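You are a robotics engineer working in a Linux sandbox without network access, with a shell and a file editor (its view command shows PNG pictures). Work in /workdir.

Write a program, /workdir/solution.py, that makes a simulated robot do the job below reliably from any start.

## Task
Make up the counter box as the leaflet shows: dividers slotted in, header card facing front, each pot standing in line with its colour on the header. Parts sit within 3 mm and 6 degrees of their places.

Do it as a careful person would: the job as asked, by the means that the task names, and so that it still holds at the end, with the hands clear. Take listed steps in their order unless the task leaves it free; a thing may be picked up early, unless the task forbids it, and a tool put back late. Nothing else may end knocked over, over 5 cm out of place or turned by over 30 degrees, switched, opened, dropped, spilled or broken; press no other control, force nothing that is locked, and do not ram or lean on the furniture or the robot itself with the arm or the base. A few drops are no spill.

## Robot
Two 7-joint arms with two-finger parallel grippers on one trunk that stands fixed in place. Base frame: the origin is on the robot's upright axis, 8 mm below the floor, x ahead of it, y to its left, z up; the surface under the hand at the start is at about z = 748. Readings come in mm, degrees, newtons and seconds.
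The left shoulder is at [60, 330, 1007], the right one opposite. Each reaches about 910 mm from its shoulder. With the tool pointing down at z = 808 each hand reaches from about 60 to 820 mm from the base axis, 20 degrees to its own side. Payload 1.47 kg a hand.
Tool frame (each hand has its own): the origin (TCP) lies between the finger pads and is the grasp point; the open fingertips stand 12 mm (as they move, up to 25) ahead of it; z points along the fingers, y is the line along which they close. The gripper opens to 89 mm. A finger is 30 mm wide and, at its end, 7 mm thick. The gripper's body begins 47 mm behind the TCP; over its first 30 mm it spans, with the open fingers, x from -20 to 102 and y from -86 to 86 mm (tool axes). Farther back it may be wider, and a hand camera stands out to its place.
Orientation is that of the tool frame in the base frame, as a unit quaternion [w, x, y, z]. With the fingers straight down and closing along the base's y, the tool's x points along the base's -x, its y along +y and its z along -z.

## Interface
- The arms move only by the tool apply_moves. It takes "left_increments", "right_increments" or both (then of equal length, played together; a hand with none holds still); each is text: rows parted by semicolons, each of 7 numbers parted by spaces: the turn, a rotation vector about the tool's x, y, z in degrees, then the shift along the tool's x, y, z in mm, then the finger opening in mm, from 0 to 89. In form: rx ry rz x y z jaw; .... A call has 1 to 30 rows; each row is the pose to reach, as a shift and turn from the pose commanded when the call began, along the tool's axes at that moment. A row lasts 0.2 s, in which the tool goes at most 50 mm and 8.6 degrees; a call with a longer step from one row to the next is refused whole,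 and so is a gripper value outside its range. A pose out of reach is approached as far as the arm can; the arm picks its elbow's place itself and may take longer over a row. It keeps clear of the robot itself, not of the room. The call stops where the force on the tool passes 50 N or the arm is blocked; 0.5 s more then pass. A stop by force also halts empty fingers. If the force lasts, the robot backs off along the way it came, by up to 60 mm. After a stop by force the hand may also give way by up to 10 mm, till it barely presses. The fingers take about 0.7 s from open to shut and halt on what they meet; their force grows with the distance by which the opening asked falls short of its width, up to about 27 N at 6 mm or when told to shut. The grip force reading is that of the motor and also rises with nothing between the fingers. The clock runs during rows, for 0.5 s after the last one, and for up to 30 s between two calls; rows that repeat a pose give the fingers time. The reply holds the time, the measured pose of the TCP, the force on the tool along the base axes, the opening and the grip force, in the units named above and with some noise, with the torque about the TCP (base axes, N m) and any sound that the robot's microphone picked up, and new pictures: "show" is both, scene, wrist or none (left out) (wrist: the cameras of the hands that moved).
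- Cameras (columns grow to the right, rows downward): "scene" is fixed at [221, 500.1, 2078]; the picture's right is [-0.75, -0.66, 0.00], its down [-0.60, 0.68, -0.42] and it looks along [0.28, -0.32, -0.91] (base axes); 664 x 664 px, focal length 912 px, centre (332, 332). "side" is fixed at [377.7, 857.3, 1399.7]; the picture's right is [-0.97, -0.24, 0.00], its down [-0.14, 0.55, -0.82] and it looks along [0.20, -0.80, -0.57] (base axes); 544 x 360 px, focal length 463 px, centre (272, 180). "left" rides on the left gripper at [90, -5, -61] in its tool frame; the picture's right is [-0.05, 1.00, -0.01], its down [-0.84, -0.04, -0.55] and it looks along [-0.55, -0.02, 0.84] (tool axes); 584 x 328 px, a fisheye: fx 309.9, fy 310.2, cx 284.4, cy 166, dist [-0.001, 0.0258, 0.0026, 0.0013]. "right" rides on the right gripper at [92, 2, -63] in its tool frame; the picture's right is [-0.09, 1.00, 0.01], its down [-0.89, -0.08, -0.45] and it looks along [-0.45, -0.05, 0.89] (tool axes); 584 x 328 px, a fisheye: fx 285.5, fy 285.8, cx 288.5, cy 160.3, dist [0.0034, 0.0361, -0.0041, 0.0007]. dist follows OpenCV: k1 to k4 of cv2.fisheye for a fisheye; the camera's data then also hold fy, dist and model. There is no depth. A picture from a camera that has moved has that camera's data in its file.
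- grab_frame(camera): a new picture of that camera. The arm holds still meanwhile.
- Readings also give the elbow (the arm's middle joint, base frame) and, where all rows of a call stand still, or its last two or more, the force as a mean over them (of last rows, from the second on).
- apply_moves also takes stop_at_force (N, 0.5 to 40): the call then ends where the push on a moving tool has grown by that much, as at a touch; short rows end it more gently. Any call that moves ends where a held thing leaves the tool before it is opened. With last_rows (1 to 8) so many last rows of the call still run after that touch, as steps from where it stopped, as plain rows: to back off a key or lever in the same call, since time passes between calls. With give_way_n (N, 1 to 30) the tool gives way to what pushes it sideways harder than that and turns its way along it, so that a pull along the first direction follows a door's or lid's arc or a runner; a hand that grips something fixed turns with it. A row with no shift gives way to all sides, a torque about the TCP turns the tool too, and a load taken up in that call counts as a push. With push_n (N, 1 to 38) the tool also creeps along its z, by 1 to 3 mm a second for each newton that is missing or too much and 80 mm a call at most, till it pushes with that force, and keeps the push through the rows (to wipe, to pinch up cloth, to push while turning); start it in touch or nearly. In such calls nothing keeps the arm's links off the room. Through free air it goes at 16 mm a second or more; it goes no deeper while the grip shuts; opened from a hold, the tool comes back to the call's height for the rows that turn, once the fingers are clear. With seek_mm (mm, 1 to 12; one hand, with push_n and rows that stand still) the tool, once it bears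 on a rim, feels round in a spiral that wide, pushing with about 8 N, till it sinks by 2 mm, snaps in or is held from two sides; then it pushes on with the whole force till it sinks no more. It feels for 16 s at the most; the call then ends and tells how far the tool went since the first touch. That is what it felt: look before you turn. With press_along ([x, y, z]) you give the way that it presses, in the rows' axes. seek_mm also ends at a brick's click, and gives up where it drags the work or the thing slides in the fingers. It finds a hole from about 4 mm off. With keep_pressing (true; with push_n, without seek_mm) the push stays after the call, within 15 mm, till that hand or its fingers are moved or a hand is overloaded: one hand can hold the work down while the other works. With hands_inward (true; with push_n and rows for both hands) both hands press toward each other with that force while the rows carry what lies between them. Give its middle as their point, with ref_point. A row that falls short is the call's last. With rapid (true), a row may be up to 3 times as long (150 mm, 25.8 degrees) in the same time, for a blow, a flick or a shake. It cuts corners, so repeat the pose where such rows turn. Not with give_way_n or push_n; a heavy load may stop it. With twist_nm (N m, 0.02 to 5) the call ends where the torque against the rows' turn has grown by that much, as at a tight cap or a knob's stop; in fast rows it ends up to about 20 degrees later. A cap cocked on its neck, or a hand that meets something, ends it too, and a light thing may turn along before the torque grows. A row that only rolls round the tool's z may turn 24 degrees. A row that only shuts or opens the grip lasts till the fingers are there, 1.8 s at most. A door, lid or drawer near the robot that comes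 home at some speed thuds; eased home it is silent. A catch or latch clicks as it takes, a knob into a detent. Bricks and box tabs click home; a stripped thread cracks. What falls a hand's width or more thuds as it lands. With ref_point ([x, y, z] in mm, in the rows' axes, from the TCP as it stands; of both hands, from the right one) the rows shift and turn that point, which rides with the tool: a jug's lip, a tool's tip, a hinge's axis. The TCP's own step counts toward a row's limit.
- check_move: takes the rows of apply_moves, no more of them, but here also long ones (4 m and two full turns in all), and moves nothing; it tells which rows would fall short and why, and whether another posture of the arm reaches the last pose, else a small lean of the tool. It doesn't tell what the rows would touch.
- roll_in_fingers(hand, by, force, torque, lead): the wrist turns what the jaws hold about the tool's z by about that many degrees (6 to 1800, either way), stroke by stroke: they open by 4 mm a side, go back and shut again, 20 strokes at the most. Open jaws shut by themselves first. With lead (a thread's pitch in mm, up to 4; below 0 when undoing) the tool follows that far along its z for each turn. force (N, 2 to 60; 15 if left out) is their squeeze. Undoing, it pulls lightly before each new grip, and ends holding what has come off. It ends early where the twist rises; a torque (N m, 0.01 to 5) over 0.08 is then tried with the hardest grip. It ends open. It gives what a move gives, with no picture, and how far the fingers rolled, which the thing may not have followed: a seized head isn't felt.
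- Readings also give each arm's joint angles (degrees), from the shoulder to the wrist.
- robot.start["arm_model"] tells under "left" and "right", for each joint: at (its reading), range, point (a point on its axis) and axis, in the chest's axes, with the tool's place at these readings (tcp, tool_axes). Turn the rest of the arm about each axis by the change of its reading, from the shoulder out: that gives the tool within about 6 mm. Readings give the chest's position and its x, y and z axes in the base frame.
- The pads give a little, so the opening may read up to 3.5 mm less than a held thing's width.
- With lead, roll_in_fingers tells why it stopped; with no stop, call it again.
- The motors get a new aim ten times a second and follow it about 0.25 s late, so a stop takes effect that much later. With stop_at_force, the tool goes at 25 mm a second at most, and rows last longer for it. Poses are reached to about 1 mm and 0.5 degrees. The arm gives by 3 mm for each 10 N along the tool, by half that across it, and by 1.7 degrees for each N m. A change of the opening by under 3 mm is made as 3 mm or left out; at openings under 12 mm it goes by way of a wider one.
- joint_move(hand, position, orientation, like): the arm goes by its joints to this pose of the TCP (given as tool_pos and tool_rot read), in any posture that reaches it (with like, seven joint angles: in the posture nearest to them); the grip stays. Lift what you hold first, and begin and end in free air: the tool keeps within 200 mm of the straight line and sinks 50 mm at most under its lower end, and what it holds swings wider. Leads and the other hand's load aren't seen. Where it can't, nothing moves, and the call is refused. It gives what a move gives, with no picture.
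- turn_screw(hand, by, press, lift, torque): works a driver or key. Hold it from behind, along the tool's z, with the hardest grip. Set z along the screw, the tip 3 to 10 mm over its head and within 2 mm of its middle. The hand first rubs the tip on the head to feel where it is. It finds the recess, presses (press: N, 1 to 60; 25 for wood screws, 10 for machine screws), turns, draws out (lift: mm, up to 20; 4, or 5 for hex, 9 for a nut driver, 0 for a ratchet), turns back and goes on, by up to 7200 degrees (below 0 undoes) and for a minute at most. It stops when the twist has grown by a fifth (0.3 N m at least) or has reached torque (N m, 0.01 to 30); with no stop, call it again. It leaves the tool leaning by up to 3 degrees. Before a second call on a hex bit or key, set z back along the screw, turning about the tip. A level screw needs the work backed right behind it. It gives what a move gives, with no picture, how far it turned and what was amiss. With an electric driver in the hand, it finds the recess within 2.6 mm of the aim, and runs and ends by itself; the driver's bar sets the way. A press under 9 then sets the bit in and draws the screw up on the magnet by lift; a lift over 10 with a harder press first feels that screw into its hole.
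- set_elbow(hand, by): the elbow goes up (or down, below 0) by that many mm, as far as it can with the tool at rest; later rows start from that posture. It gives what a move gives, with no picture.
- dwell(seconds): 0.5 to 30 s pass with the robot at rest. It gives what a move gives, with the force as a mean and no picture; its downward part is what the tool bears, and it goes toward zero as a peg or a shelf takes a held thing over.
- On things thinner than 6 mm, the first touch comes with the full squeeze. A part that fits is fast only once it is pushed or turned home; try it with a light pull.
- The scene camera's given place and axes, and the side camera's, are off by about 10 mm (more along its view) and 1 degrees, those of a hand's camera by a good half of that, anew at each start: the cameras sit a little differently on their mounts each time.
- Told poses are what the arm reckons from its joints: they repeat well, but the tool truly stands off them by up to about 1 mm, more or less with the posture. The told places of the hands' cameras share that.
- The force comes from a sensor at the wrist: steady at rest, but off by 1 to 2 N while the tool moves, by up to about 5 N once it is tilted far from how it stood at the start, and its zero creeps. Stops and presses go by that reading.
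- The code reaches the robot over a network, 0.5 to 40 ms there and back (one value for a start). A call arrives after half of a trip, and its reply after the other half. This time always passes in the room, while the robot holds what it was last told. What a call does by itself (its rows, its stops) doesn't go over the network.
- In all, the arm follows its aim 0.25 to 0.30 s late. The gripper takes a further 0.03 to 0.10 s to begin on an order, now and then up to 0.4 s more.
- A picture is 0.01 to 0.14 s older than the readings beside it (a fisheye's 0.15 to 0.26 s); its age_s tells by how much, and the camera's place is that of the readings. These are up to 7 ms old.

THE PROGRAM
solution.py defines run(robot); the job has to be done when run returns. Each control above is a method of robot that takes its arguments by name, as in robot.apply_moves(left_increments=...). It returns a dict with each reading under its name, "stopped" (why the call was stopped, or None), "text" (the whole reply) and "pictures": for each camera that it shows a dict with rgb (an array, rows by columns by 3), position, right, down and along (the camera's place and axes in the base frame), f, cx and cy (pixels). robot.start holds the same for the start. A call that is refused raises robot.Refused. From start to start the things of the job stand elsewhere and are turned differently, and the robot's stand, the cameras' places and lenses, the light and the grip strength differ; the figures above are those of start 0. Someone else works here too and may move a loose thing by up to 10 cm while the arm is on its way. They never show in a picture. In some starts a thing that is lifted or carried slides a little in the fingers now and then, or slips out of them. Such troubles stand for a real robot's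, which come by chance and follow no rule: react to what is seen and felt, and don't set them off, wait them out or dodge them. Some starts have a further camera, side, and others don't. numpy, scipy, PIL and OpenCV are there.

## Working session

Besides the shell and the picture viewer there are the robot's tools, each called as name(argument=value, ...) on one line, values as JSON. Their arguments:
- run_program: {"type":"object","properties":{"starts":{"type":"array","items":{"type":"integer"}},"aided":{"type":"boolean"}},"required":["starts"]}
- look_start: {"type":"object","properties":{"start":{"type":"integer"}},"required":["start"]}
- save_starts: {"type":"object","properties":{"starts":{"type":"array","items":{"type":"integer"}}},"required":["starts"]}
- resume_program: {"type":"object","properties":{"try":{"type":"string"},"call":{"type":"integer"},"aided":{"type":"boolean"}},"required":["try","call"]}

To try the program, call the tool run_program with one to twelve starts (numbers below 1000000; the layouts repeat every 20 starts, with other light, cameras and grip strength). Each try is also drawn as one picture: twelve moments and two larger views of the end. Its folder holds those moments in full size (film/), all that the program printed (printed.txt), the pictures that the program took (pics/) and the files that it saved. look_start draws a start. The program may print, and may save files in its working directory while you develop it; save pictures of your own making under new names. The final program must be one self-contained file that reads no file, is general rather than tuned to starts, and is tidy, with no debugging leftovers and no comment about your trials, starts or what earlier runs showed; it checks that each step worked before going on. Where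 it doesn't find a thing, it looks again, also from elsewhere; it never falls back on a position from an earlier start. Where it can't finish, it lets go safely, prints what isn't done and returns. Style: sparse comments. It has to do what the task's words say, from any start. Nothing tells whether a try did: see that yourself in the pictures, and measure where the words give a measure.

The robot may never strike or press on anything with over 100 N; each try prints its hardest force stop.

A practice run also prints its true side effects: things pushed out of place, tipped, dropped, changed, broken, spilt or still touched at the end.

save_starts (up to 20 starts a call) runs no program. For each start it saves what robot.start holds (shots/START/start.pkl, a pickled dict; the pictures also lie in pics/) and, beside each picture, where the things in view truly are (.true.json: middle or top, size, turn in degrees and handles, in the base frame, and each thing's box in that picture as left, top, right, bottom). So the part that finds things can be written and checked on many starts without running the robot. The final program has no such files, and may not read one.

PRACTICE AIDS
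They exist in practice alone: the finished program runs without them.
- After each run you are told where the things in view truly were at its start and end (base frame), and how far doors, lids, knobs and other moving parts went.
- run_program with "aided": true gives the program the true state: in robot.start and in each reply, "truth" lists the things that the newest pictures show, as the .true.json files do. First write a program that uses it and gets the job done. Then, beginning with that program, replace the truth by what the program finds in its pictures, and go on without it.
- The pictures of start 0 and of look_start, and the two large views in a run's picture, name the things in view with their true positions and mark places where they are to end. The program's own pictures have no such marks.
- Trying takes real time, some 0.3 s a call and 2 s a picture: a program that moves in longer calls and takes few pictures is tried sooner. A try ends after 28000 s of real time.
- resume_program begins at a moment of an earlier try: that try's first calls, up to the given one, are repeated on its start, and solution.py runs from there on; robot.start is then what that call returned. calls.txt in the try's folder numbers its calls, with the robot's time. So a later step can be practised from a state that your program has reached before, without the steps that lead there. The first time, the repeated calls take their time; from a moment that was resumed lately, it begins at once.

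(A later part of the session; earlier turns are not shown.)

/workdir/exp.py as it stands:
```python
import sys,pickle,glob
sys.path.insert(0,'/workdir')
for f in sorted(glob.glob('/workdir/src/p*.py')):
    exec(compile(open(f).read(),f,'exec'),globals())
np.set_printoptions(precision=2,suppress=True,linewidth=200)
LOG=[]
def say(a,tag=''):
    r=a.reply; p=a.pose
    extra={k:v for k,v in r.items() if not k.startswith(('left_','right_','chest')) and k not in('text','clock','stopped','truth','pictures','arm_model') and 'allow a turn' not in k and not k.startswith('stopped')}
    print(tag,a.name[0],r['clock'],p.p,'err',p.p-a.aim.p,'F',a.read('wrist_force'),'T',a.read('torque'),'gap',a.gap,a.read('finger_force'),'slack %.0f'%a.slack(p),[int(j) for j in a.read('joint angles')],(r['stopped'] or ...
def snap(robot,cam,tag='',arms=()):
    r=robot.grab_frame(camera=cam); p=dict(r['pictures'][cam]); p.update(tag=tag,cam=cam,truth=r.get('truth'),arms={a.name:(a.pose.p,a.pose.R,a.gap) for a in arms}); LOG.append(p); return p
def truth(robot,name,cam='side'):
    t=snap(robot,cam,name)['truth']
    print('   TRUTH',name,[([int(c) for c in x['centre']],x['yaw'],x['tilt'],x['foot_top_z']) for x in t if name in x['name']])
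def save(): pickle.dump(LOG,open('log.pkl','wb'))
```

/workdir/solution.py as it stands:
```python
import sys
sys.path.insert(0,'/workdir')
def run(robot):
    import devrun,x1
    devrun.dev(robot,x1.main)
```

```bash
cd /workdir && cat src/p1_base.py src/p2_arm.py
```

```text
"""Make up the counter box: long divider, four short dividers, ten pots, header card."""
import copy
import heapq
import itertools
from contextlib import suppress
from dataclasses import dataclass, replace
from functools import lru_cache

import cv2
import numpy as np
from scipy.optimize import least_squares, linear_sum_assignment
from scipy.spatial.transform import Rotation

EX, EY, EZ = np.eye(3)


class Trouble(Exception):
    """A step that did not work."""


class OutOfReach(Trouble):
    """An arm fell short of its goal."""


# ---------------------------------------------------------------- geometry

def turn(rotvec):
    return Rotation.from_rotvec(rotvec, degrees=True).as_matrix()


def rotvec(R):
    return Rotation.from_matrix(R).as_rotvec(degrees=True)


def unit(v):
    return v / np.maximum(np.linalg.norm(v, axis=-1, keepdims=True), 1e-9)


def heading(v):
    return np.degrees(np.arctan2(v[1], v[0]))


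def wrap(angle, period=360.0):
    return (angle + period / 2) % period - period / 2


class Pose:
    def __init__(self, p=(0, 0, 0), R=np.eye(3)):
        self.p, self.R = np.array(p, float), np.array(R, float)

    def __matmul__(self, other):
        return Pose(self.p + self.R @ other.p, self.R @ other.R)

    def __call__(self, points):
        return np.asarray(points, float) @ self.R.T + self.p

    def inv(self):
        return Pose(-self.R.T @ self.p, self.R.T)

    def shifted(self, d):
        return Pose(self.p + d, self.R)

    def nudged(self, shift, rot=(0, 0, 0)):
        return self @ Pose(shift, turn(rot))

    def towards(self, other, t):
        return Pose(self.p + t * (other.p - self.p), self.R @ turn(t * rotvec(self.R.T @ other.R)))

    def gap(self, other):
        return np.linalg.norm(other.p - self.p), np.linalg.norm(rotvec(self.R.T @ other.R))

    @property
    def yaw(self):
        return heading(self.R[:, 0])

    @property
    def tilt(self):
        return np.degrees(np.arccos(np.clip(self.R[2, 2], -1, 1)))


def flat_pose(x, y, z, yaw):
    return Pose((x, y, z), turn(yaw * EZ))


def tool_rot(yaw, lean=0.0):
    """Fingers down, the camera on the side `yaw`, the tips leaning that way by `lean`."""
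    return turn(yaw * EZ) @ turn(-lean * EY) @ np.diag([1.0, -1.0, -1.0])


def tool_yaw(R):
    """The camera's side once the fingers are swung straight down."""
    return heading(R[:, 0] + R[2, 0] / (1.001 - R[2, 2]) * R[:, 2])


def tip_depth(jaw):
    """How far the fingertips stand ahead of the TCP; the fingers swing on links."""
    return np.sqrt(55.0 ** 2 - (jaw / 2 - 9.0) ** 2) - 30.0


# ---------------------------------------------------------------- arms

STRETCH = 648.9           # shoulder to wrist, arm straight
WRIST_BACK, WRIST_SIDE = 246.7, 76.0
SHOULDER, REACH = np.array([60.0, 330.0]), 880.0
OPEN = 89.0


def told_camera(picture):
    u, _, vt = np.linalg.svd(np.column_stack([picture[k] for k in ("right", "down", "along")]))
    return Pose(picture["position"], u @ vt)


class Arm:
    """Moves one hand through absolute poses and keeps track of the commanded one."""

    def __init__(self, robot, name):
        self.robot, self.name, self.reply = robot, name, robot.start
        self.side = 1.0 if name == "left" else -1.0
        model = robot.start["arm_model"][name]
        self.shoulder = np.array(robot.start["chest position"]) + model["point"][0]
        self.roll_sense = np.sign(np.dot(model["axis"][6], model["tool_axes"][2]))
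        self.swing_sense = np.sign(model["axis"][0][2])
        self.aim, self.jaw = self.pose, min(self.gap, OPEN)
        self.mount, self.box, self.board = np.zeros(6), None, None
        self.load, self.hold, self.width, self.aside = None, None, 0.0, False
        self.lens = self.pose.inv() @ told_camera(robot.start["pictures"][name])

    def read(self, key):
        return self.reply[f"{self.name}_{key}"]

    @property
    def pose(self):
        w, x, y, z = self.read("tool_rot")
        return Pose(self.read("tool_pos"), Rotation.from_quat([x, y, z, w]).as_matrix())

    @property
    def gap(self):
        return self.read("finger_gap")

    @property
    def force(self):
        return np.array(self.read("wrist_force"))

    def slack(self, pose):
        """Reach that is left over at this pose of the tool, in mm."""
        d = pose.p - self.shoulder
        along = d @ pose.R[:, 2]
        across = np.sqrt(max(d @ d - along ** 2, 0.0))
        return STRETCH - np.hypot(along - WRIST_BACK, across - WRIST_SIDE)

    def wrist(self, pose):
        """Where the forearm ends."""
        z = pose.R[:, 2]
        out = pose.p - self.shoulder
        return pose.p - WRIST_BACK * z - WRIST_SIDE * unit(out - out @ z * z)

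    def strain(self, *poses):
        """Grows as the arm nears its full stretch, a straight wrist or the wrist's stop; the wrist stays high."""
        worst = 0.0
        for pose in poses:
            slack, z = self.slack(pose), pose.R[:, 2]
            wrist = pose.p - WRIST_BACK * z - self.shoulder
            rolled = abs(wrap(tool_yaw(pose.R) - heading(wrist)))
            if slack < 8 or rolled > 135 or self.wrist(pose)[2] < self.box.p[2] + 75:
                return np.inf
            bend = 35 + 0.1 * max(0, 300 - slack) - np.degrees(np.arcsin(z @ unit(wrist * [1, 1, 0])))
            worst = max(worst, max(0, 40 - slack) / 15 + max(0, 15 - bend) / 10 + max(0, rolled - 60) / 50)
        return worst

    @property
    def awkward(self):
        joints = self.read("joint angles")
        return abs(joints[2]) > 50 or abs(joints[4]) > 100 or joints[5] < 0

    @property
    def hand(self):
        return Thing("hand", self.pose, BODY + finger_blocks(self.gap))

    @property
    def pinch(self):
        """Where the fingertips are, in the frame of the load."""
        return self.hold.inv()(tip_depth(self.width) * EZ)

    def square_up(self):
        """A card that is held by its faces lies midway between the fingers."""
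        if self.width < 6:
            normal, pinch = self.hold.R[:, 1], self.pinch * [1, 0, 1]
            R = Rotation.align_vectors([EY * np.sign(normal[1])], [normal])[0].as_matrix() @ self.hold.R
            self.hold = Pose(tip_depth(self.width) * EZ - R @ pinch, R)

    def within_reach(self, pose, margin=10.0):
        """The pose, drawn towards the shoulder as far as it has to be."""
        inward = unit((self.shoulder - pose.p) * [1, 1, 0])
        for _ in range(80):
            if self.slack(pose) >= margin:
                break
            pose = pose.shifted(4 * inward)
        return pose

    def bearing(self, point):
        return heading(point - self.shoulder)

    def eye_pose(self, target, yaw, tilt, distance):
        """The tool pose whose camera looks at `target`, `tilt` degrees from straight down towards `yaw`."""
        along = self.lens.R[:, 2]
        R = tool_rot(yaw, tilt + np.degrees(np.arctan2(-along[0], along[2])))
        return Pose(target - R @ (distance * along + self.lens.p), R)

    def play(self, rows, **options):
        """Runs (pose, jaw) rows; returns why they were stopped, if they were."""
        for first in range(0, len(rows), 30):
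            part, back = rows[first:first + 30], self.aim.inv()
            steps = [(back @ pose, jaw) for pose, jaw in part]
            text = ";".join(" ".join(f"{v:.4f}" for v in (*rotvec(s.R), *s.p, jaw)) for s, jaw in steps)
            try:
                self.reply = self.robot.apply_moves(**{f"{self.name}_increments": text}, **options)
            except self.robot.Refused as refusal:
                raise Trouble(f"a move was refused: {refusal}") from None
            self.aim, self.jaw = part[-1]
            stopped = self.reply["stopped"] or next((k for k in self.reply if "out of reach" in k), None)
            if stopped:
                self.aim = self.pose
            if self.load and ("left the tool" in str(stopped) or self.gap < self.width / 2):
                lost, self.load = self.load, None
                lost.pose = self.pose @ self.hold
                raise Trouble(f"the {lost.name} slipped out of the fingers")
            if stopped:
                return stopped
        return None

    def rows(self, path, jaw=None, step=45.0, angle=8.0):
        jaw, here, rows = self.jaw if jaw is None else jaw, self.aim, []
        for goal in path:
            far, turned = here.gap(goal)
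            count = max(1, int(np.ceil(max(far / step, turned / angle))))
            rows += [(here.towards(goal, k / count), jaw) for k in range(1, count + 1)]
            here = goal
        return rows

    def move(self, *path, jaw=None, step=45.0, angle=8.0, rest=0, **options):
        rows = self.rows(path, jaw, step, angle)
        return self.play(rows + rows[-1:] * rest, **options)

    def glide(self, path, jaw=None, rest=0):
        """Follows closely spaced poses, with as few rows as the step limits allow."""
        kept = [self.aim]
        for pose, following in zip(path, path[1:]):
            far, turned = kept[-1].gap(following)
            if far > 41 or turned > 8:
                kept.append(pose)
        return self.move(*kept[1:], path[-1], jaw=jaw, rest=rest)

    def swing(self, goal):
        """Goes by the joints, into a posture with the elbow up and the wrist untwisted."""
        bearing = self.bearing(goal.p - WRIST_BACK * goal.R[:, 2])
        rolled = wrap(tool_yaw(goal.R) - bearing)
        like = [self.swing_sense * bearing, 20, 0, 110, 0, 60, -self.roll_sense * rolled]
        x, y, z, w = Rotation.from_matrix(goal.R).as_quat()
        try:
            self.reply = self.robot.joint_move(hand=self.name, position=goal.p.tolist(), orientation=[w, x, y, z],
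                                               like=[float(v) for v in like])
        except self.robot.Refused as refusal:
            print('   swing refused',refusal)  #DEV
            return False
        self.aim = self.pose if self.reply["stopped"] else goal
        return not self.reply["stopped"]

    def centre_wrist(self):
        angle = -self.roll_sense * self.read("joint angles")[6]
        self.play([(self.aim.nudged((0, 0, 0), EZ * angle * k / 9), self.jaw) for k in range(1, 10)])

    def feel(self, goal, force, step):
        """Goes on until something pushes back; gives how far short of the goal that was."""
        stopped = self.move(goal, step=step, stop_at_force=force)
        return np.linalg.norm(goal.p - self.pose.p) if stopped else 0.0

    def feel_along(self, *stages):
        """Feels through (goal, force, step) stages as far as the first touch."""
        for stage in stages:
            if self.feel(*stage):
                break

    def set_jaw(self, jaw):
        return self.play([(self.aim, jaw)] * 2)

    def grip(self, thing, tool, width, askew=0.0):
        """Shuts the fingers; tells whether they hold something of that width."""
        self.set_jaw(0)
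        if abs(self.gap - width) < 1.5 + width / 12 + askew and self.gap > width / 2:
            self.load, self.hold, self.width = thing, tool.inv(), width
        return self.load is thing

    def release(self, place, jaw, back=45.0):
        self.load.pose, self.load = place, None
        self.set_jaw(jaw)
        self.move(self.within_reach(self.aim.nudged(-back * EZ)), step=15, rest=2)

    def settle(self, goal):
        """Takes out what the joints' friction leaves over."""
        for _ in range(4):
            now = self.pose
            far, turned = now.gap(goal)
            if far < 0.4 and turned < 0.2 or far > 5:
                break
            self.move(self.aim.towards(self.aim @ now.inv() @ goal, 0.6))
        self.aim = goal
```

```bash
cd /workdir && cat ed.py && cat rep.sh && cat devrun.py && cat build.py
```

```text
def sub(f,a,b):
    p='/workdir/src/'+f+'.py'; s=open(p).read(); assert s.count(a)==1,(f,s.count(a),a); open(p,'w').write(s.replace(a,b))
def between(f,a,b,new):
    p='/workdir/src/'+f+'.py'; s=open(p).read(); i=s.index(a); j=s.index(b,i+1) if b else len(s); open(p,'w').write(s[:i]+new+s[j:])
#!/bin/bash
for d in runs/$1_start*; do echo "== $d  inserts: $(grep inserted $d/out.txt | awk '{printf "%s ",$3}')"; grep "TRUE\|##\|tight\|refus\|TROUBLE\|TEST\|Error\|rescue\|press" $d/out.txt | grep -v "[0-9]  {.stops so far" | uniq | cut -c1-${2:-120} | sed 's/^ *//;s/; the commanded.*//;s/stopped in //;s/ bolt pot//;s/apply_moves //'; done
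import sys,traceback,contextlib,zlib
sys.path.insert(0,'/workdir')
import exp
from exp import *
def say(a,tag=''):
    r=a.reply; print(tag,a.name[0],'t',r['clock'],'F',a.read('wrist_force'),'gap',a.gap,'slack %.0f'%a.slack(a.pose),[int(j) for j in a.read('joint angles')],(r['stopped'] or '')[:70])
exp.say=say
class Spy:
    """counts calls, reports stops and sounds"""
    def __init__(s,robot): s._r=robot; s.n=0; s.start=robot.start; s.Refused=robot.Refused; s.truth=None
    def __getattr__(s,k):
        f=getattr(s._r,k)
        def g(**kw):
            s.n+=1; r=f(**kw); s.truth=r.get('truth') or s.truth
            st=r.get('stopped') or ''
            odd={k:v for k,v in r.items() if not k.startswith(('left_','right_','chest','stopped')) and k not in('stops so far','taken','text','clock','truth','pictures','arm_model') and 'allow a turn' not in k}
            if (st and 'as much as was asked' not in st) or odd: print('   ## call',s.n,k,r.get('clock'),st[:160],str(odd)[:240])
            return r
        return g
SEEN=[]
def watch(b,T):
    """prints true changes: held things against the believed hold, and things that stand somewhere new"""
    for t in T:
        c=np.array(t['centre']); held=False
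        for a in b.arms:
            if a.load and a.load.name.split()[0]==t['name'].split()[0]:
                h=POT_HEIGHT if a.load.blocks is POT else a.load.kind.height
                P=a.pose@a.hold; d=P.inv()(c)-h/2*EZ
                if np.linalg.norm(d)<17:
                    held=True
                    if np.linalg.norm(d)>2.6 or t['tilt']>1: print('   TRUE hold',t['name'],d.round(1),'tilt',t['tilt'])
        if held: continue
        same=[u for u in SEEN if u['name']==t['name']]
        if not any(np.linalg.norm(c-u['centre'])<2.5 and abs(u['tilt']-t['tilt'])<2 for u in same):
            l=b.box.pose.inv()(c)
            if b.arms[1].box and len(same)>=(4 if 'short' in t['name'] else 2 if 'pot' in t['name'] else 1) and (np.any(np.abs(l[:2])>(66,135)) or t['tilt']>2 or t['foot_top_z'][0]>b.table()+10):
                print('   TRUE new',t['name'],c,'yaw',t['yaw'],'tilt',t['tilt'],t['foot_top_z'],'in box',l.round())
            SEEN.append(t)
def score(robot):
    T={}
    for cam in('scene',):
        for t in robot.grab_frame(camera=cam).get('truth') or []: T[t['name'],tuple(t['centre'])]=t
    T=list(T.values()); S=[t for t in T if 'short' in t['name']]; Lg=[t for t in T if 'long' in t['name']]
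    if not Lg: return ''
    from score import judge
    return judge(T)
def look(self,arm):
    r=self.robot.grab_frame(camera=arm.name); p=dict(r['pictures'][arm.name]); fr=sys._getframe(1)
    tag=fr.f_code.co_name; tag=fr.f_back.f_code.co_name if tag=='view_from' else tag
    q=dict(p); q['rgb']=cv2.imencode('.png',p['rgb'])[1]
    q.update(tag=tag,cam=arm.name,call=self.robot.n,truth=r.get('truth'),arms={a.name:(a.pose.p,a.pose.R,a.gap) for a in self.arms},mount=arm.mount.copy(),box=arm.box and (arm.box.p,arm.box.R),
      things=[(t.name,t.pose.p,t.pose.R) for t in self.things],hold={a.name:(a.hold.p,a.hold.R) for a in self.arms if a.load},joints=arm.read('joint angles'))
    print('   pic',len(LOG),tag,arm.name[0],'call',self.robot.n,'t',arm.reply['clock'],[int(j) for j in q['joints']]); LOG.append(q)
    if r.get('truth'): watch(self,r['truth'])
    return View(p,arm)
Bench.look=look
def dev(robot,main):
    with open('out.txt','w',buffering=1) as f:
      with contextlib.redirect_stdout(f):
        try: main(Spy(robot)); end='END ok'
        except BaseException as e: traceback.print_exc(file=f); end='END '+repr(e)[:200]
        end+=' '+score(robot); print(end)
    print(end)
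    LOG.append(dict(tag='meta',cam='',start=dict(robot.start))); save()
import glob,sys
t=''.join(l for f in sorted(glob.glob('/workdir/src/p*.py')) for l in open(f) if not l.rstrip().endswith('#DEV'))
out=sys.argv[1] if len(sys.argv)>1 else '/workdir/solution.py'
open(out,'w').write(t); compile(t,out,'exec'); print(out,t.count('\n'),'lines; long:',sum(len(l)>120 for l in t.split('\n')))
```

run_program(starts=[140,148,150,151,152,153,154,155], aided=true)

```text
start 140: the program ran to its end; ended at 1057 s after 659 calls; force stops 0; side effects: none; picture: runs/027_start140/film.png
truly, at the start (base frame, mm): long divider middle [744.0, 78.0, 773.0], turned 95.0 degrees; short divider middle [727.0, -123.0, 773.0], turned -180.0 degrees; short divider middle [727.0, -159.0, 773.0], turned -180.0 degrees; short divider middle [727.0, -195.0, 773.0], turned -180.0 degrees; short divider middle [727.0, -231.0, 773.0], turned 180.0 degrees; header card middle [815.0, 258.0, 817.0], turned -106.0 degrees; red bolt pot middle [672.0, 351.0, 777.0], turned -114.0 degrees; red bolt pot middle [629.0, -124.0, 777.0], turned -72.0 degrees; gold bolt pot middle [464.0, -139.0, 777.0], turned -39.0 degrees; gold bolt pot middle [503.0, 254.0, 777.0], turned 1.0 degrees; green bolt pot middle [587.0, 354.0, 777.0], turned 60.0 degrees; green bolt pot middle [679.0, 426.0, 777.0], turned 136.0 degrees; blue bolt pot middle [623.0, -215.0, 777.0], turned 116.0 degrees; blue bolt pot middle [651.0, 275.0, 777.0], turned 168.0 degrees; purple bolt pot middle [731.0, 248.0, 777.0], turned -164.0 degrees; purple bolt pot middle [550.0, -220.0, 777.0], turned -108.0 degrees
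truly, at the end (base frame, mm): long divider middle [612.0, 85.0, 774.0], turned 86.0 degrees; short divider middle [618.0, 164.0, 774.0], turned 176.0 degrees; short divider middle [613.0, 112.0, 774.0], turned 176.0 degrees; short divider middle [610.0, 59.0, 774.0], turned 176.0 degrees; short divider middle [726.0, -230.0, 773.0], turned 179.0 degrees; header card middle [815.0, 258.0, 817.0], turned -106.0 degrees; red bolt pot middle [672.0, 351.0, 777.0], turned -114.0 degrees; red bolt pot middle [629.0, -124.0, 777.0], turned -72.0 degrees; gold bolt pot middle [464.0, -139.0, 777.0], turned -39.0 degrees; gold bolt pot middle [503.0, 254.0, 777.0], turned 1.0 degrees; green bolt pot middle [587.0, 354.0, 777.0], turned 60.0 degrees; green bolt pot middle [679.0, 426.0, 777.0], turned 136.0 degrees; blue bolt pot middle [623.0, -215.0, 777.0], turned 116.0 degrees; blue bolt pot middle [651.0, 275.0, 777.0], turned 168.0 degrees; purple bolt pot middle [731.0, 248.0, 777.0], turned -164.0 degrees; purple bolt pot middle [550.0, -220.0, 777.0], turned -108.0 degrees
END ok BAD long 65.9 short 190.5 head 245.4/2deg pot 393.3 pots 10

start 148: the program ran to its end; ended at 856 s after 562 calls; force stops 0; side effects: none; picture: runs/027_start148/film.png
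truly, at the start (base frame, mm): long divider middle [762.0, -84.0, 771.0], turned 84.0 degrees; short divider middle [742.0, -258.0, 771.0], turned 171.0 degrees; short divider middle [736.0, -294.0, 771.0], turned -8.0 degrees; short divider middle [731.0, -329.0, 771.0], turned 171.0 degrees; short divider middle [726.0, -365.0, 771.0], turned 171.0 degrees; header card middle [823.0, 199.0, 815.0], turned -99.0 degrees; red bolt pot middle [671.0, 258.0, 775.0], turned -95.0 degrees; red bolt pot middle [635.0, -235.0, 775.0], turned -55.0 degrees; gold bolt pot middle [484.0, -118.0, 775.0], turned -38.0 degrees; gold bolt pot middle [470.0, 182.0, 775.0], turned -12.0 degrees; green bolt pot middle [565.0, 200.0, 775.0], turned 83.0 degrees; green bolt pot middle [742.0, 240.0, 775.0], turned 96.0 degrees; blue bolt pot middle [606.0, -322.0, 775.0], turned 143.0 degrees; blue bolt pot middle [670.0, 177.0, 775.0], turned 169.0 degrees; purple bolt pot middle [747.0, 118.0, 775.0], turned -158.0 degrees; purple bolt pot middle [482.0, -295.0, 775.0], turned -95.0 degrees
truly, at the end (base frame, mm): long divider middle [615.0, -29.0, 772.0], turned 85.0 degrees; short divider middle [622.0, 50.0, 772.0], turned 175.0 degrees; short divider middle [617.0, -3.0, 772.0], turned -5.0 degrees; short divider middle [613.0, -56.0, 772.0], turned 174.0 degrees; short divider middle [726.0, -365.0, 771.0], turned 172.0 degrees; header card middle [823.0, 199.0, 815.0], turned -99.0 degrees; red bolt pot middle [671.0, 258.0, 775.0], turned -95.0 degrees; red bolt pot middle [635.0, -235.0, 775.0], turned -55.0 degrees; gold bolt pot middle [484.0, -118.0, 775.0], turned -38.0 degrees; gold bolt pot middle [470.0, 182.0, 775.0], turned -12.0 degrees; green bolt pot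 middle [565.0, 200.0, 775.0], turned 83.0 degrees; green bolt pot middle [742.0, 240.0, 775.0], turned 96.0 degrees; blue bolt pot middle [606.0, -322.0, 775.0], turned 143.0 degrees; blue bolt pot middle [670.0, 177.0, 775.0], turned 169.0 degrees; purple bolt pot middle [747.0, 118.0, 775.0], turned -158.0 degrees; purple bolt pot middle [482.0, -295.0, 775.0], turned -95.0 degrees
END ok BAD long 70.9 short 204.2 head 303.4/2deg pot 335.2 pots 10

start 150: the program ran to its end; ended at 1104 s after 688 calls; force stops 0; side effects: none; picture: runs/027_start150/film.png
truly, at the start (base frame, mm): long divider middle [739.0, -147.0, 773.0], turned 78.0 degrees; short divider middle [703.0, -343.0, 773.0], turned -178.0 degrees; short divider middle [704.0, -379.0, 773.0], turned -178.0 degrees; short divider middle [705.0, -415.0, 773.0], turned -178.0 degrees; short divider middle [706.0, -451.0, 773.0], turned -178.0 degrees; header card middle [838.0, 69.0, 816.0], turned -90.0 degrees; red bolt pot middle [684.0, 167.0, 777.0], turned -99.0 degrees; red bolt pot middle [612.0, -341.0, 777.0], turned -80.0 degrees; gold bolt pot middle [460.0, -322.0, 777.0], turned -74.0 degrees; gold bolt pot middle [527.0, 116.0, 777.0], turned -9.0 degrees; green bolt pot middle [510.0, 36.0, 777.0], turned -77.0 degrees; green bolt pot middle [752.0, 127.0, 777.0], turned 96.0 degrees; blue bolt pot middle [609.0, -411.0, 777.0], turned 110.0 degrees; blue bolt pot middle [623.0, 90.0, 777.0], turned 136.0 degrees; purple bolt pot middle [760.0, 58.0, 777.0], turned 175.0 degrees; purple bolt pot middle [535.0, -394.0, 777.0], turned -145.0 degrees
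truly, at the end (base frame, mm): long divider middle [614.0, -138.0, 774.0], turned 81.0 degrees; short divider middle [627.0, -60.0, 774.0], turned 171.0 degrees; short divider middle [618.0, -112.0, 774.0], turned -9.0 degrees; short divider middle [609.0, -165.0, 774.0], turned -9.0 degrees; short divider middle [708.0, -450.0, 773.0], turned -177.0 degrees; header card middle [838.0, 69.0, 816.0], turned -90.0 degrees; red bolt pot middle [684.0, 167.0, 777.0], turned -99.0 degrees; red bolt pot middle [495.0, -67.0, 777.0], turned -125.0 degrees; gold bolt pot middle [460.0, -322.0, 777.0], turned -74.0 degrees; gold bolt pot middle [527.0, 116.0, 777.0], turned -9.0 degrees; green bolt pot middle [510.0, 36.0, 777.0], turned -77.0 degrees; green bolt pot middle [752.0, 127.0, 777.0], turned 96.0 degrees; blue bolt pot middle [609.0, -411.0, 777.0], turned 110.0 degrees; blue bolt pot middle [623.0, 90.0, 777.0], turned 136.0 degrees; purple bolt pot middle [760.0, 58.0, 777.0], turned 175.0 degrees; purple bolt pot middle [535.0, -394.0, 777.0], turned -145.0 degrees
END ok BAD long 64.5 short 182.9 head 289.8/2deg pot 361.5 pots 10

start 151: the program ran to its end; ended at 1482 s after 919 calls; force stops 0; side effects: none; picture: runs/027_start151/film.png
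truly, at the start (base frame, mm): long divider middle [772.0, 7.0, 762.0], turned 70.0 degrees; short divider middle [727.0, -222.0, 762.0], turned -169.0 degrees; short divider middle [734.0, -257.0, 762.0], turned -169.0 degrees; short divider middle [741.0, -293.0, 762.0], turned -169.0 degrees; short divider middle [748.0, -328.0, 762.0], turned -169.0 degrees; header card middle [880.0, 147.0, 805.0], turned -84.0 degrees; red bolt pot middle [686.0, 257.0, 766.0], turned -90.0 degrees; red bolt pot middle [638.0, -212.0, 766.0], turned -63.0 degrees; gold bolt pot middle [448.0, -195.0, 766.0], turned -43.0 degrees; gold bolt pot middle [484.0, 203.0, 766.0], turned 17.0 degrees; green bolt pot middle [605.0, 211.0, 766.0], turned 111.0 degrees; green bolt pot middle [740.0, 266.0, 766.0], turned 94.0 degrees; blue bolt pot middle [620.0, -310.0, 766.0], turned 141.0 degrees; blue bolt pot middle [656.0, 200.0, 766.0], turned 169.0 degrees; purple bolt pot middle [746.0, 209.0, 766.0], turned -163.0 degrees; purple bolt pot middle [546.0, -315.0, 766.0], turned -107.0 degrees
truly, at the end (base frame, mm): long divider middle [632.0, -18.0, 763.0], turned 85.0 degrees; short divider middle [639.0, 62.0, 763.0], turned 175.0 degrees; short divider middle [453.0, 13.0, 738.0], turned -88.0 degrees; short divider middle [737.0, -291.0, 762.0], turned -170.0 degrees; short divider middle [742.0, -327.0, 762.0], turned -170.0 degrees; header card middle [880.0, 147.0, 805.0], turned -84.0 degrees; red bolt pot middle [686.0, 257.0, 766.0], turned -90.0 degrees; red bolt pot middle [638.0, -212.0, 766.0], turned -63.0 degrees; gold bolt pot middle [448.0, -195.0, 766.0], turned -43.0 degrees; gold bolt pot middle [484.0, 203.0, 766.0], turned 17.0 degrees; green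 bolt pot middle [605.0, 211.0, 766.0], turned 111.0 degrees; green bolt pot middle [740.0, 266.0, 766.0], turned 94.0 degrees; blue bolt pot middle [620.0, -310.0, 766.0], turned 141.0 degrees; blue bolt pot middle [656.0, 200.0, 766.0], turned 169.0 degrees; purple bolt pot middle [746.0, 209.0, 766.0], turned -163.0 degrees; purple bolt pot middle [546.0, -315.0, 766.0], turned -107.0 degrees
END ok BAD long 118.2 short 178.4/90deg head 317.4/2deg pot 435.0 pots 10

start 152: the program ran to its end; ended at 880 s after 578 calls; force stops 0; side effects: none; picture: runs/027_start152/film.png
truly, at the start (base frame, mm): long divider middle [712.0, -23.0, 771.0], turned 82.0 degrees; short divider middle [735.0, -200.0, 771.0], turned -172.0 degrees; short divider middle [740.0, -235.0, 771.0], turned -172.0 degrees; short divider middle [745.0, -271.0, 771.0], turned -172.0 degrees; short divider middle [750.0, -307.0, 771.0], turned -172.0 degrees; header card middle [775.0, 196.0, 814.0], turned -67.0 degrees; red bolt pot middle [599.0, 262.0, 775.0], turned -90.0 degrees; red bolt pot middle [621.0, -209.0, 775.0], turned -42.0 degrees; gold bolt pot middle [476.0, -154.0, 775.0], turned -26.0 degrees; gold bolt pot middle [430.0, 163.0, 775.0], turned 25.0 degrees; green bolt pot middle [443.0, 66.0, 775.0], turned 93.0 degrees; green bolt pot middle [674.0, 280.0, 775.0], turned 122.0 degrees; blue bolt pot middle [627.0, -295.0, 775.0], turned 132.0 degrees; blue bolt pot middle [613.0, 202.0, 775.0], turned -176.0 degrees; purple bolt pot middle [675.0, 217.0, 775.0], turned -153.0 degrees; purple bolt pot middle [486.0, -248.0, 775.0], turned -136.0 degrees
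truly, at the end (base frame, mm): long divider middle [594.0, -14.0, 772.0], turned 92.0 degrees; short divider middle [591.0, 65.0, 772.0], turned -178.0 degrees; short divider middle [592.0, 13.0, 772.0], turned 2.0 degrees; short divider middle [594.0, -40.0, 772.0], turned -178.0 degrees; short divider middle [749.0, -325.0, 771.0], turned -177.0 degrees; header card middle [775.0, 196.0, 814.0], turned -67.0 degrees; red bolt pot middle [599.0, 262.0, 775.0], turned -90.0 degrees; red bolt pot middle [465.0, -18.0, 775.0], turned -43.0 degrees; gold bolt pot middle [476.0, -154.0, 775.0], turned -26.0 degrees; gold bolt pot middle [430.0, 163.0, 775.0], turned 25.0 degrees; green bolt pot middle [443.0, 66.0, 775.0], turned 93.0 degrees; green bolt pot middle [674.0, 280.0, 775.0], turned 122.0 degrees; blue bolt pot middle [627.0, -295.0, 775.0], turned 132.0 degrees; blue bolt pot middle [613.0, 202.0, 775.0], turned -176.0 degrees; purple bolt pot middle [675.0, 217.0, 775.0], turned -153.0 degrees; purple bolt pot middle [486.0, -248.0, 775.0], turned -136.0 degrees
END ok BAD long 68.9 short 199.9 head 261.1/2deg pot 378.5 pots 10

start 153: the program ran to its end; ended at 782 s after 492 calls; force stops 0; side effects: none; picture: runs/027_start153/film.png
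truly, at the start (base frame, mm): long divider middle [754.0, -152.0, 765.0], turned 93.0 degrees; short divider middle [727.0, -391.0, 765.0], turned 173.0 degrees; short divider middle [723.0, -426.0, 765.0], turned 173.0 degrees; short divider middle [718.0, -462.0, 765.0], turned 173.0 degrees; short divider middle [714.0, -498.0, 765.0], turned 173.0 degrees; header card middle [887.0, 28.0, 809.0], turned -100.0 degrees; red bolt pot middle [678.0, 170.0, 769.0], turned -176.0 degrees; red bolt pot middle [618.0, -349.0, 769.0], turned -61.0 degrees; gold bolt pot middle [472.0, -301.0, 769.0], turned -37.0 degrees; gold bolt pot middle [497.0, 42.0, 769.0], turned 50.0 degrees; green bolt pot middle [592.0, 107.0, 769.0], turned 77.0 degrees; green bolt pot middle [810.0, 129.0, 769.0], turned 127.0 degrees; blue bolt pot middle [611.0, -436.0, 769.0], turned 168.0 degrees; blue bolt pot middle [662.0, 108.0, 769.0], turned -174.0 degrees; purple bolt pot middle [745.0, 64.0, 769.0], turned -176.0 degrees; purple bolt pot middle [547.0, -414.0, 769.0], turned -152.0 degrees
truly, at the end (base frame, mm): long divider middle [624.0, -130.0, 766.0], turned 82.0 degrees; short divider middle [634.0, -51.0, 766.0], turned 172.0 degrees; short divider middle [627.0, -104.0, 766.0], turned 172.0 degrees; short divider middle [621.0, -157.0, 766.0], turned -8.0 degrees; short divider middle [714.0, -499.0, 765.0], turned 174.0 degrees; header card middle [887.0, 28.0, 809.0], turned -100.0 degrees; red bolt pot middle [678.0, 170.0, 769.0], turned -176.0 degrees; red bolt pot middle [618.0, -349.0, 769.0], turned -61.0 degrees; gold bolt pot middle [472.0, -301.0, 769.0], turned -37.0 degrees; gold bolt pot middle [497.0, 42.0, 769.0], turned 50.0 degrees; green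 bolt pot middle [592.0, 107.0, 769.0], turned 77.0 degrees; green bolt pot middle [810.0, 129.0, 769.0], turned 127.0 degrees; blue bolt pot middle [611.0, -436.0, 769.0], turned 168.0 degrees; blue bolt pot middle [662.0, 108.0, 769.0], turned -174.0 degrees; purple bolt pot middle [745.0, 64.0, 769.0], turned -176.0 degrees; purple bolt pot middle [547.0, -414.0, 769.0], turned -152.0 degrees
END ok BAD long 76.9 short 223.9 head 284.2/2deg pot 370.7 pots 10

start 154: the program ran to its end; ended at 788 s after 496 calls; force stops 0; side effects: none; picture: runs/027_start154/film.png
truly, at the start (base frame, mm): long divider middle [776.0, -254.0, 770.0], turned 91.0 degrees; short divider middle [729.0, -451.0, 770.0], turned 158.0 degrees; short divider middle [715.0, -484.0, 770.0], turned 158.0 degrees; short divider middle [702.0, -518.0, 770.0], turned 158.0 degrees; short divider middle [688.0, -551.0, 770.0], turned 158.0 degrees; header card middle [871.0, -54.0, 814.0], turned -100.0 degrees; red bolt pot middle [711.0, 99.0, 774.0], turned -71.0 degrees; red bolt pot middle [609.0, -401.0, 774.0], turned -60.0 degrees; gold bolt pot middle [477.0, -348.0, 774.0], turned -36.0 degrees; gold bolt pot middle [646.0, 61.0, 774.0], turned 15.0 degrees; green bolt pot middle [557.0, -17.0, 774.0], turned -26.0 degrees; green bolt pot middle [781.0, 42.0, 774.0], turned 118.0 degrees; blue bolt pot middle [611.0, -492.0, 774.0], turned 117.0 degrees; blue bolt pot middle [682.0, 18.0, 774.0], turned 52.0 degrees; purple bolt pot middle [751.0, -23.0, 774.0], turned 130.0 degrees; purple bolt pot middle [470.0, -484.0, 774.0], turned -174.0 degrees
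truly, at the end (base frame, mm): long divider middle [626.0, -205.0, 771.0], turned 78.0 degrees; short divider middle [642.0, -127.0, 771.0], turned 168.0 degrees; short divider middle [631.0, -179.0, 771.0], turned -12.0 degrees; short divider middle [620.0, -231.0, 771.0], turned 168.0 degrees; short divider middle [690.0, -552.0, 770.0], turned 159.0 degrees; header card middle [871.0, -54.0, 814.0], turned -100.0 degrees; red bolt pot middle [711.0, 99.0, 774.0], turned -71.0 degrees; red bolt pot middle [609.0, -401.0, 774.0], turned -60.0 degrees; gold bolt pot middle [477.0, -348.0, 774.0], turned -36.0 degrees; gold bolt pot middle [646.0, 61.0, 774.0], turned 15.0 degrees; green bolt pot middle [557.0, -17.0, 774.0], turned -26.0 degrees; green bolt pot middle [781.0, 42.0, 774.0], turned 118.0 degrees; blue bolt pot middle [611.0, -492.0, 774.0], turned 117.0 degrees; blue bolt pot middle [682.0, 18.0, 774.0], turned 52.0 degrees; purple bolt pot middle [751.0, -23.0, 774.0], turned 130.0 degrees; purple bolt pot middle [470.0, -484.0, 774.0], turned -174.0 degrees
END ok BAD long 70.1 short 203.9 head 269.2/2deg pot 358.7 pots 10

start 155: the program ran to its end; ended at 924 s after 596 calls; force stops 0; side effects: none; picture: runs/027_start155/film.png
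truly, at the start (base frame, mm): long divider middle [739.0, -31.0, 769.0], turned 85.0 degrees; short divider middle [746.0, -227.0, 769.0], turned 177.0 degrees; short divider middle [744.0, -262.0, 769.0], turned 177.0 degrees; short divider middle [742.0, -298.0, 769.0], turned 177.0 degrees; short divider middle [740.0, -334.0, 769.0], turned 177.0 degrees; header card middle [845.0, 159.0, 812.0], turned -95.0 degrees; red bolt pot middle [662.0, 254.0, 773.0], turned -110.0 degrees; red bolt pot middle [631.0, -222.0, 773.0], turned 113.0 degrees; gold bolt pot middle [473.0, -211.0, 773.0], turned -15.0 degrees; gold bolt pot middle [585.0, 260.0, 773.0], turned 12.0 degrees; green bolt pot middle [514.0, 115.0, 773.0], turned 55.0 degrees; green bolt pot middle [759.0, 299.0, 773.0], turned 89.0 degrees; blue bolt pot middle [625.0, -312.0, 773.0], turned -54.0 degrees; blue bolt pot middle [558.0, 211.0, 773.0], turned 174.0 degrees; purple bolt pot middle [738.0, 171.0, 773.0], turned -168.0 degrees; purple bolt pot middle [554.0, -245.0, 773.0], turned -145.0 degrees
truly, at the end (base frame, mm): long divider middle [623.0, -22.0, 770.0], turned 87.0 degrees; short divider middle [628.0, 57.0, 770.0], turned 177.0 degrees; short divider middle [625.0, 4.0, 770.0], turned -3.0 degrees; short divider middle [621.0, -49.0, 770.0], turned -3.0 degrees; short divider middle [741.0, -335.0, 769.0], turned 177.0 degrees; header card middle [845.0, 159.0, 812.0], turned -95.0 degrees; red bolt pot middle [662.0, 254.0, 773.0], turned -110.0 degrees; red bolt pot middle [646.0, -222.0, 773.0], turned 114.0 degrees; gold bolt pot middle [473.0, -211.0, 773.0], turned -15.0 degrees; gold bolt pot middle [585.0, 260.0, 773.0], turned 12.0 degrees; green bolt pot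 middle [514.0, 115.0, 773.0], turned 55.0 degrees; green bolt pot middle [759.0, 299.0, 773.0], turned 89.0 degrees; blue bolt pot middle [625.0, -312.0, 773.0], turned -54.0 degrees; blue bolt pot middle [558.0, 211.0, 773.0], turned 174.0 degrees; purple bolt pot middle [738.0, 171.0, 773.0], turned -168.0 degrees; purple bolt pot middle [554.0, -245.0, 773.0], turned -145.0 degrees
END ok BAD long 66.3 short 189.5 head 260.7/2deg pot 381.3 pots 10
```

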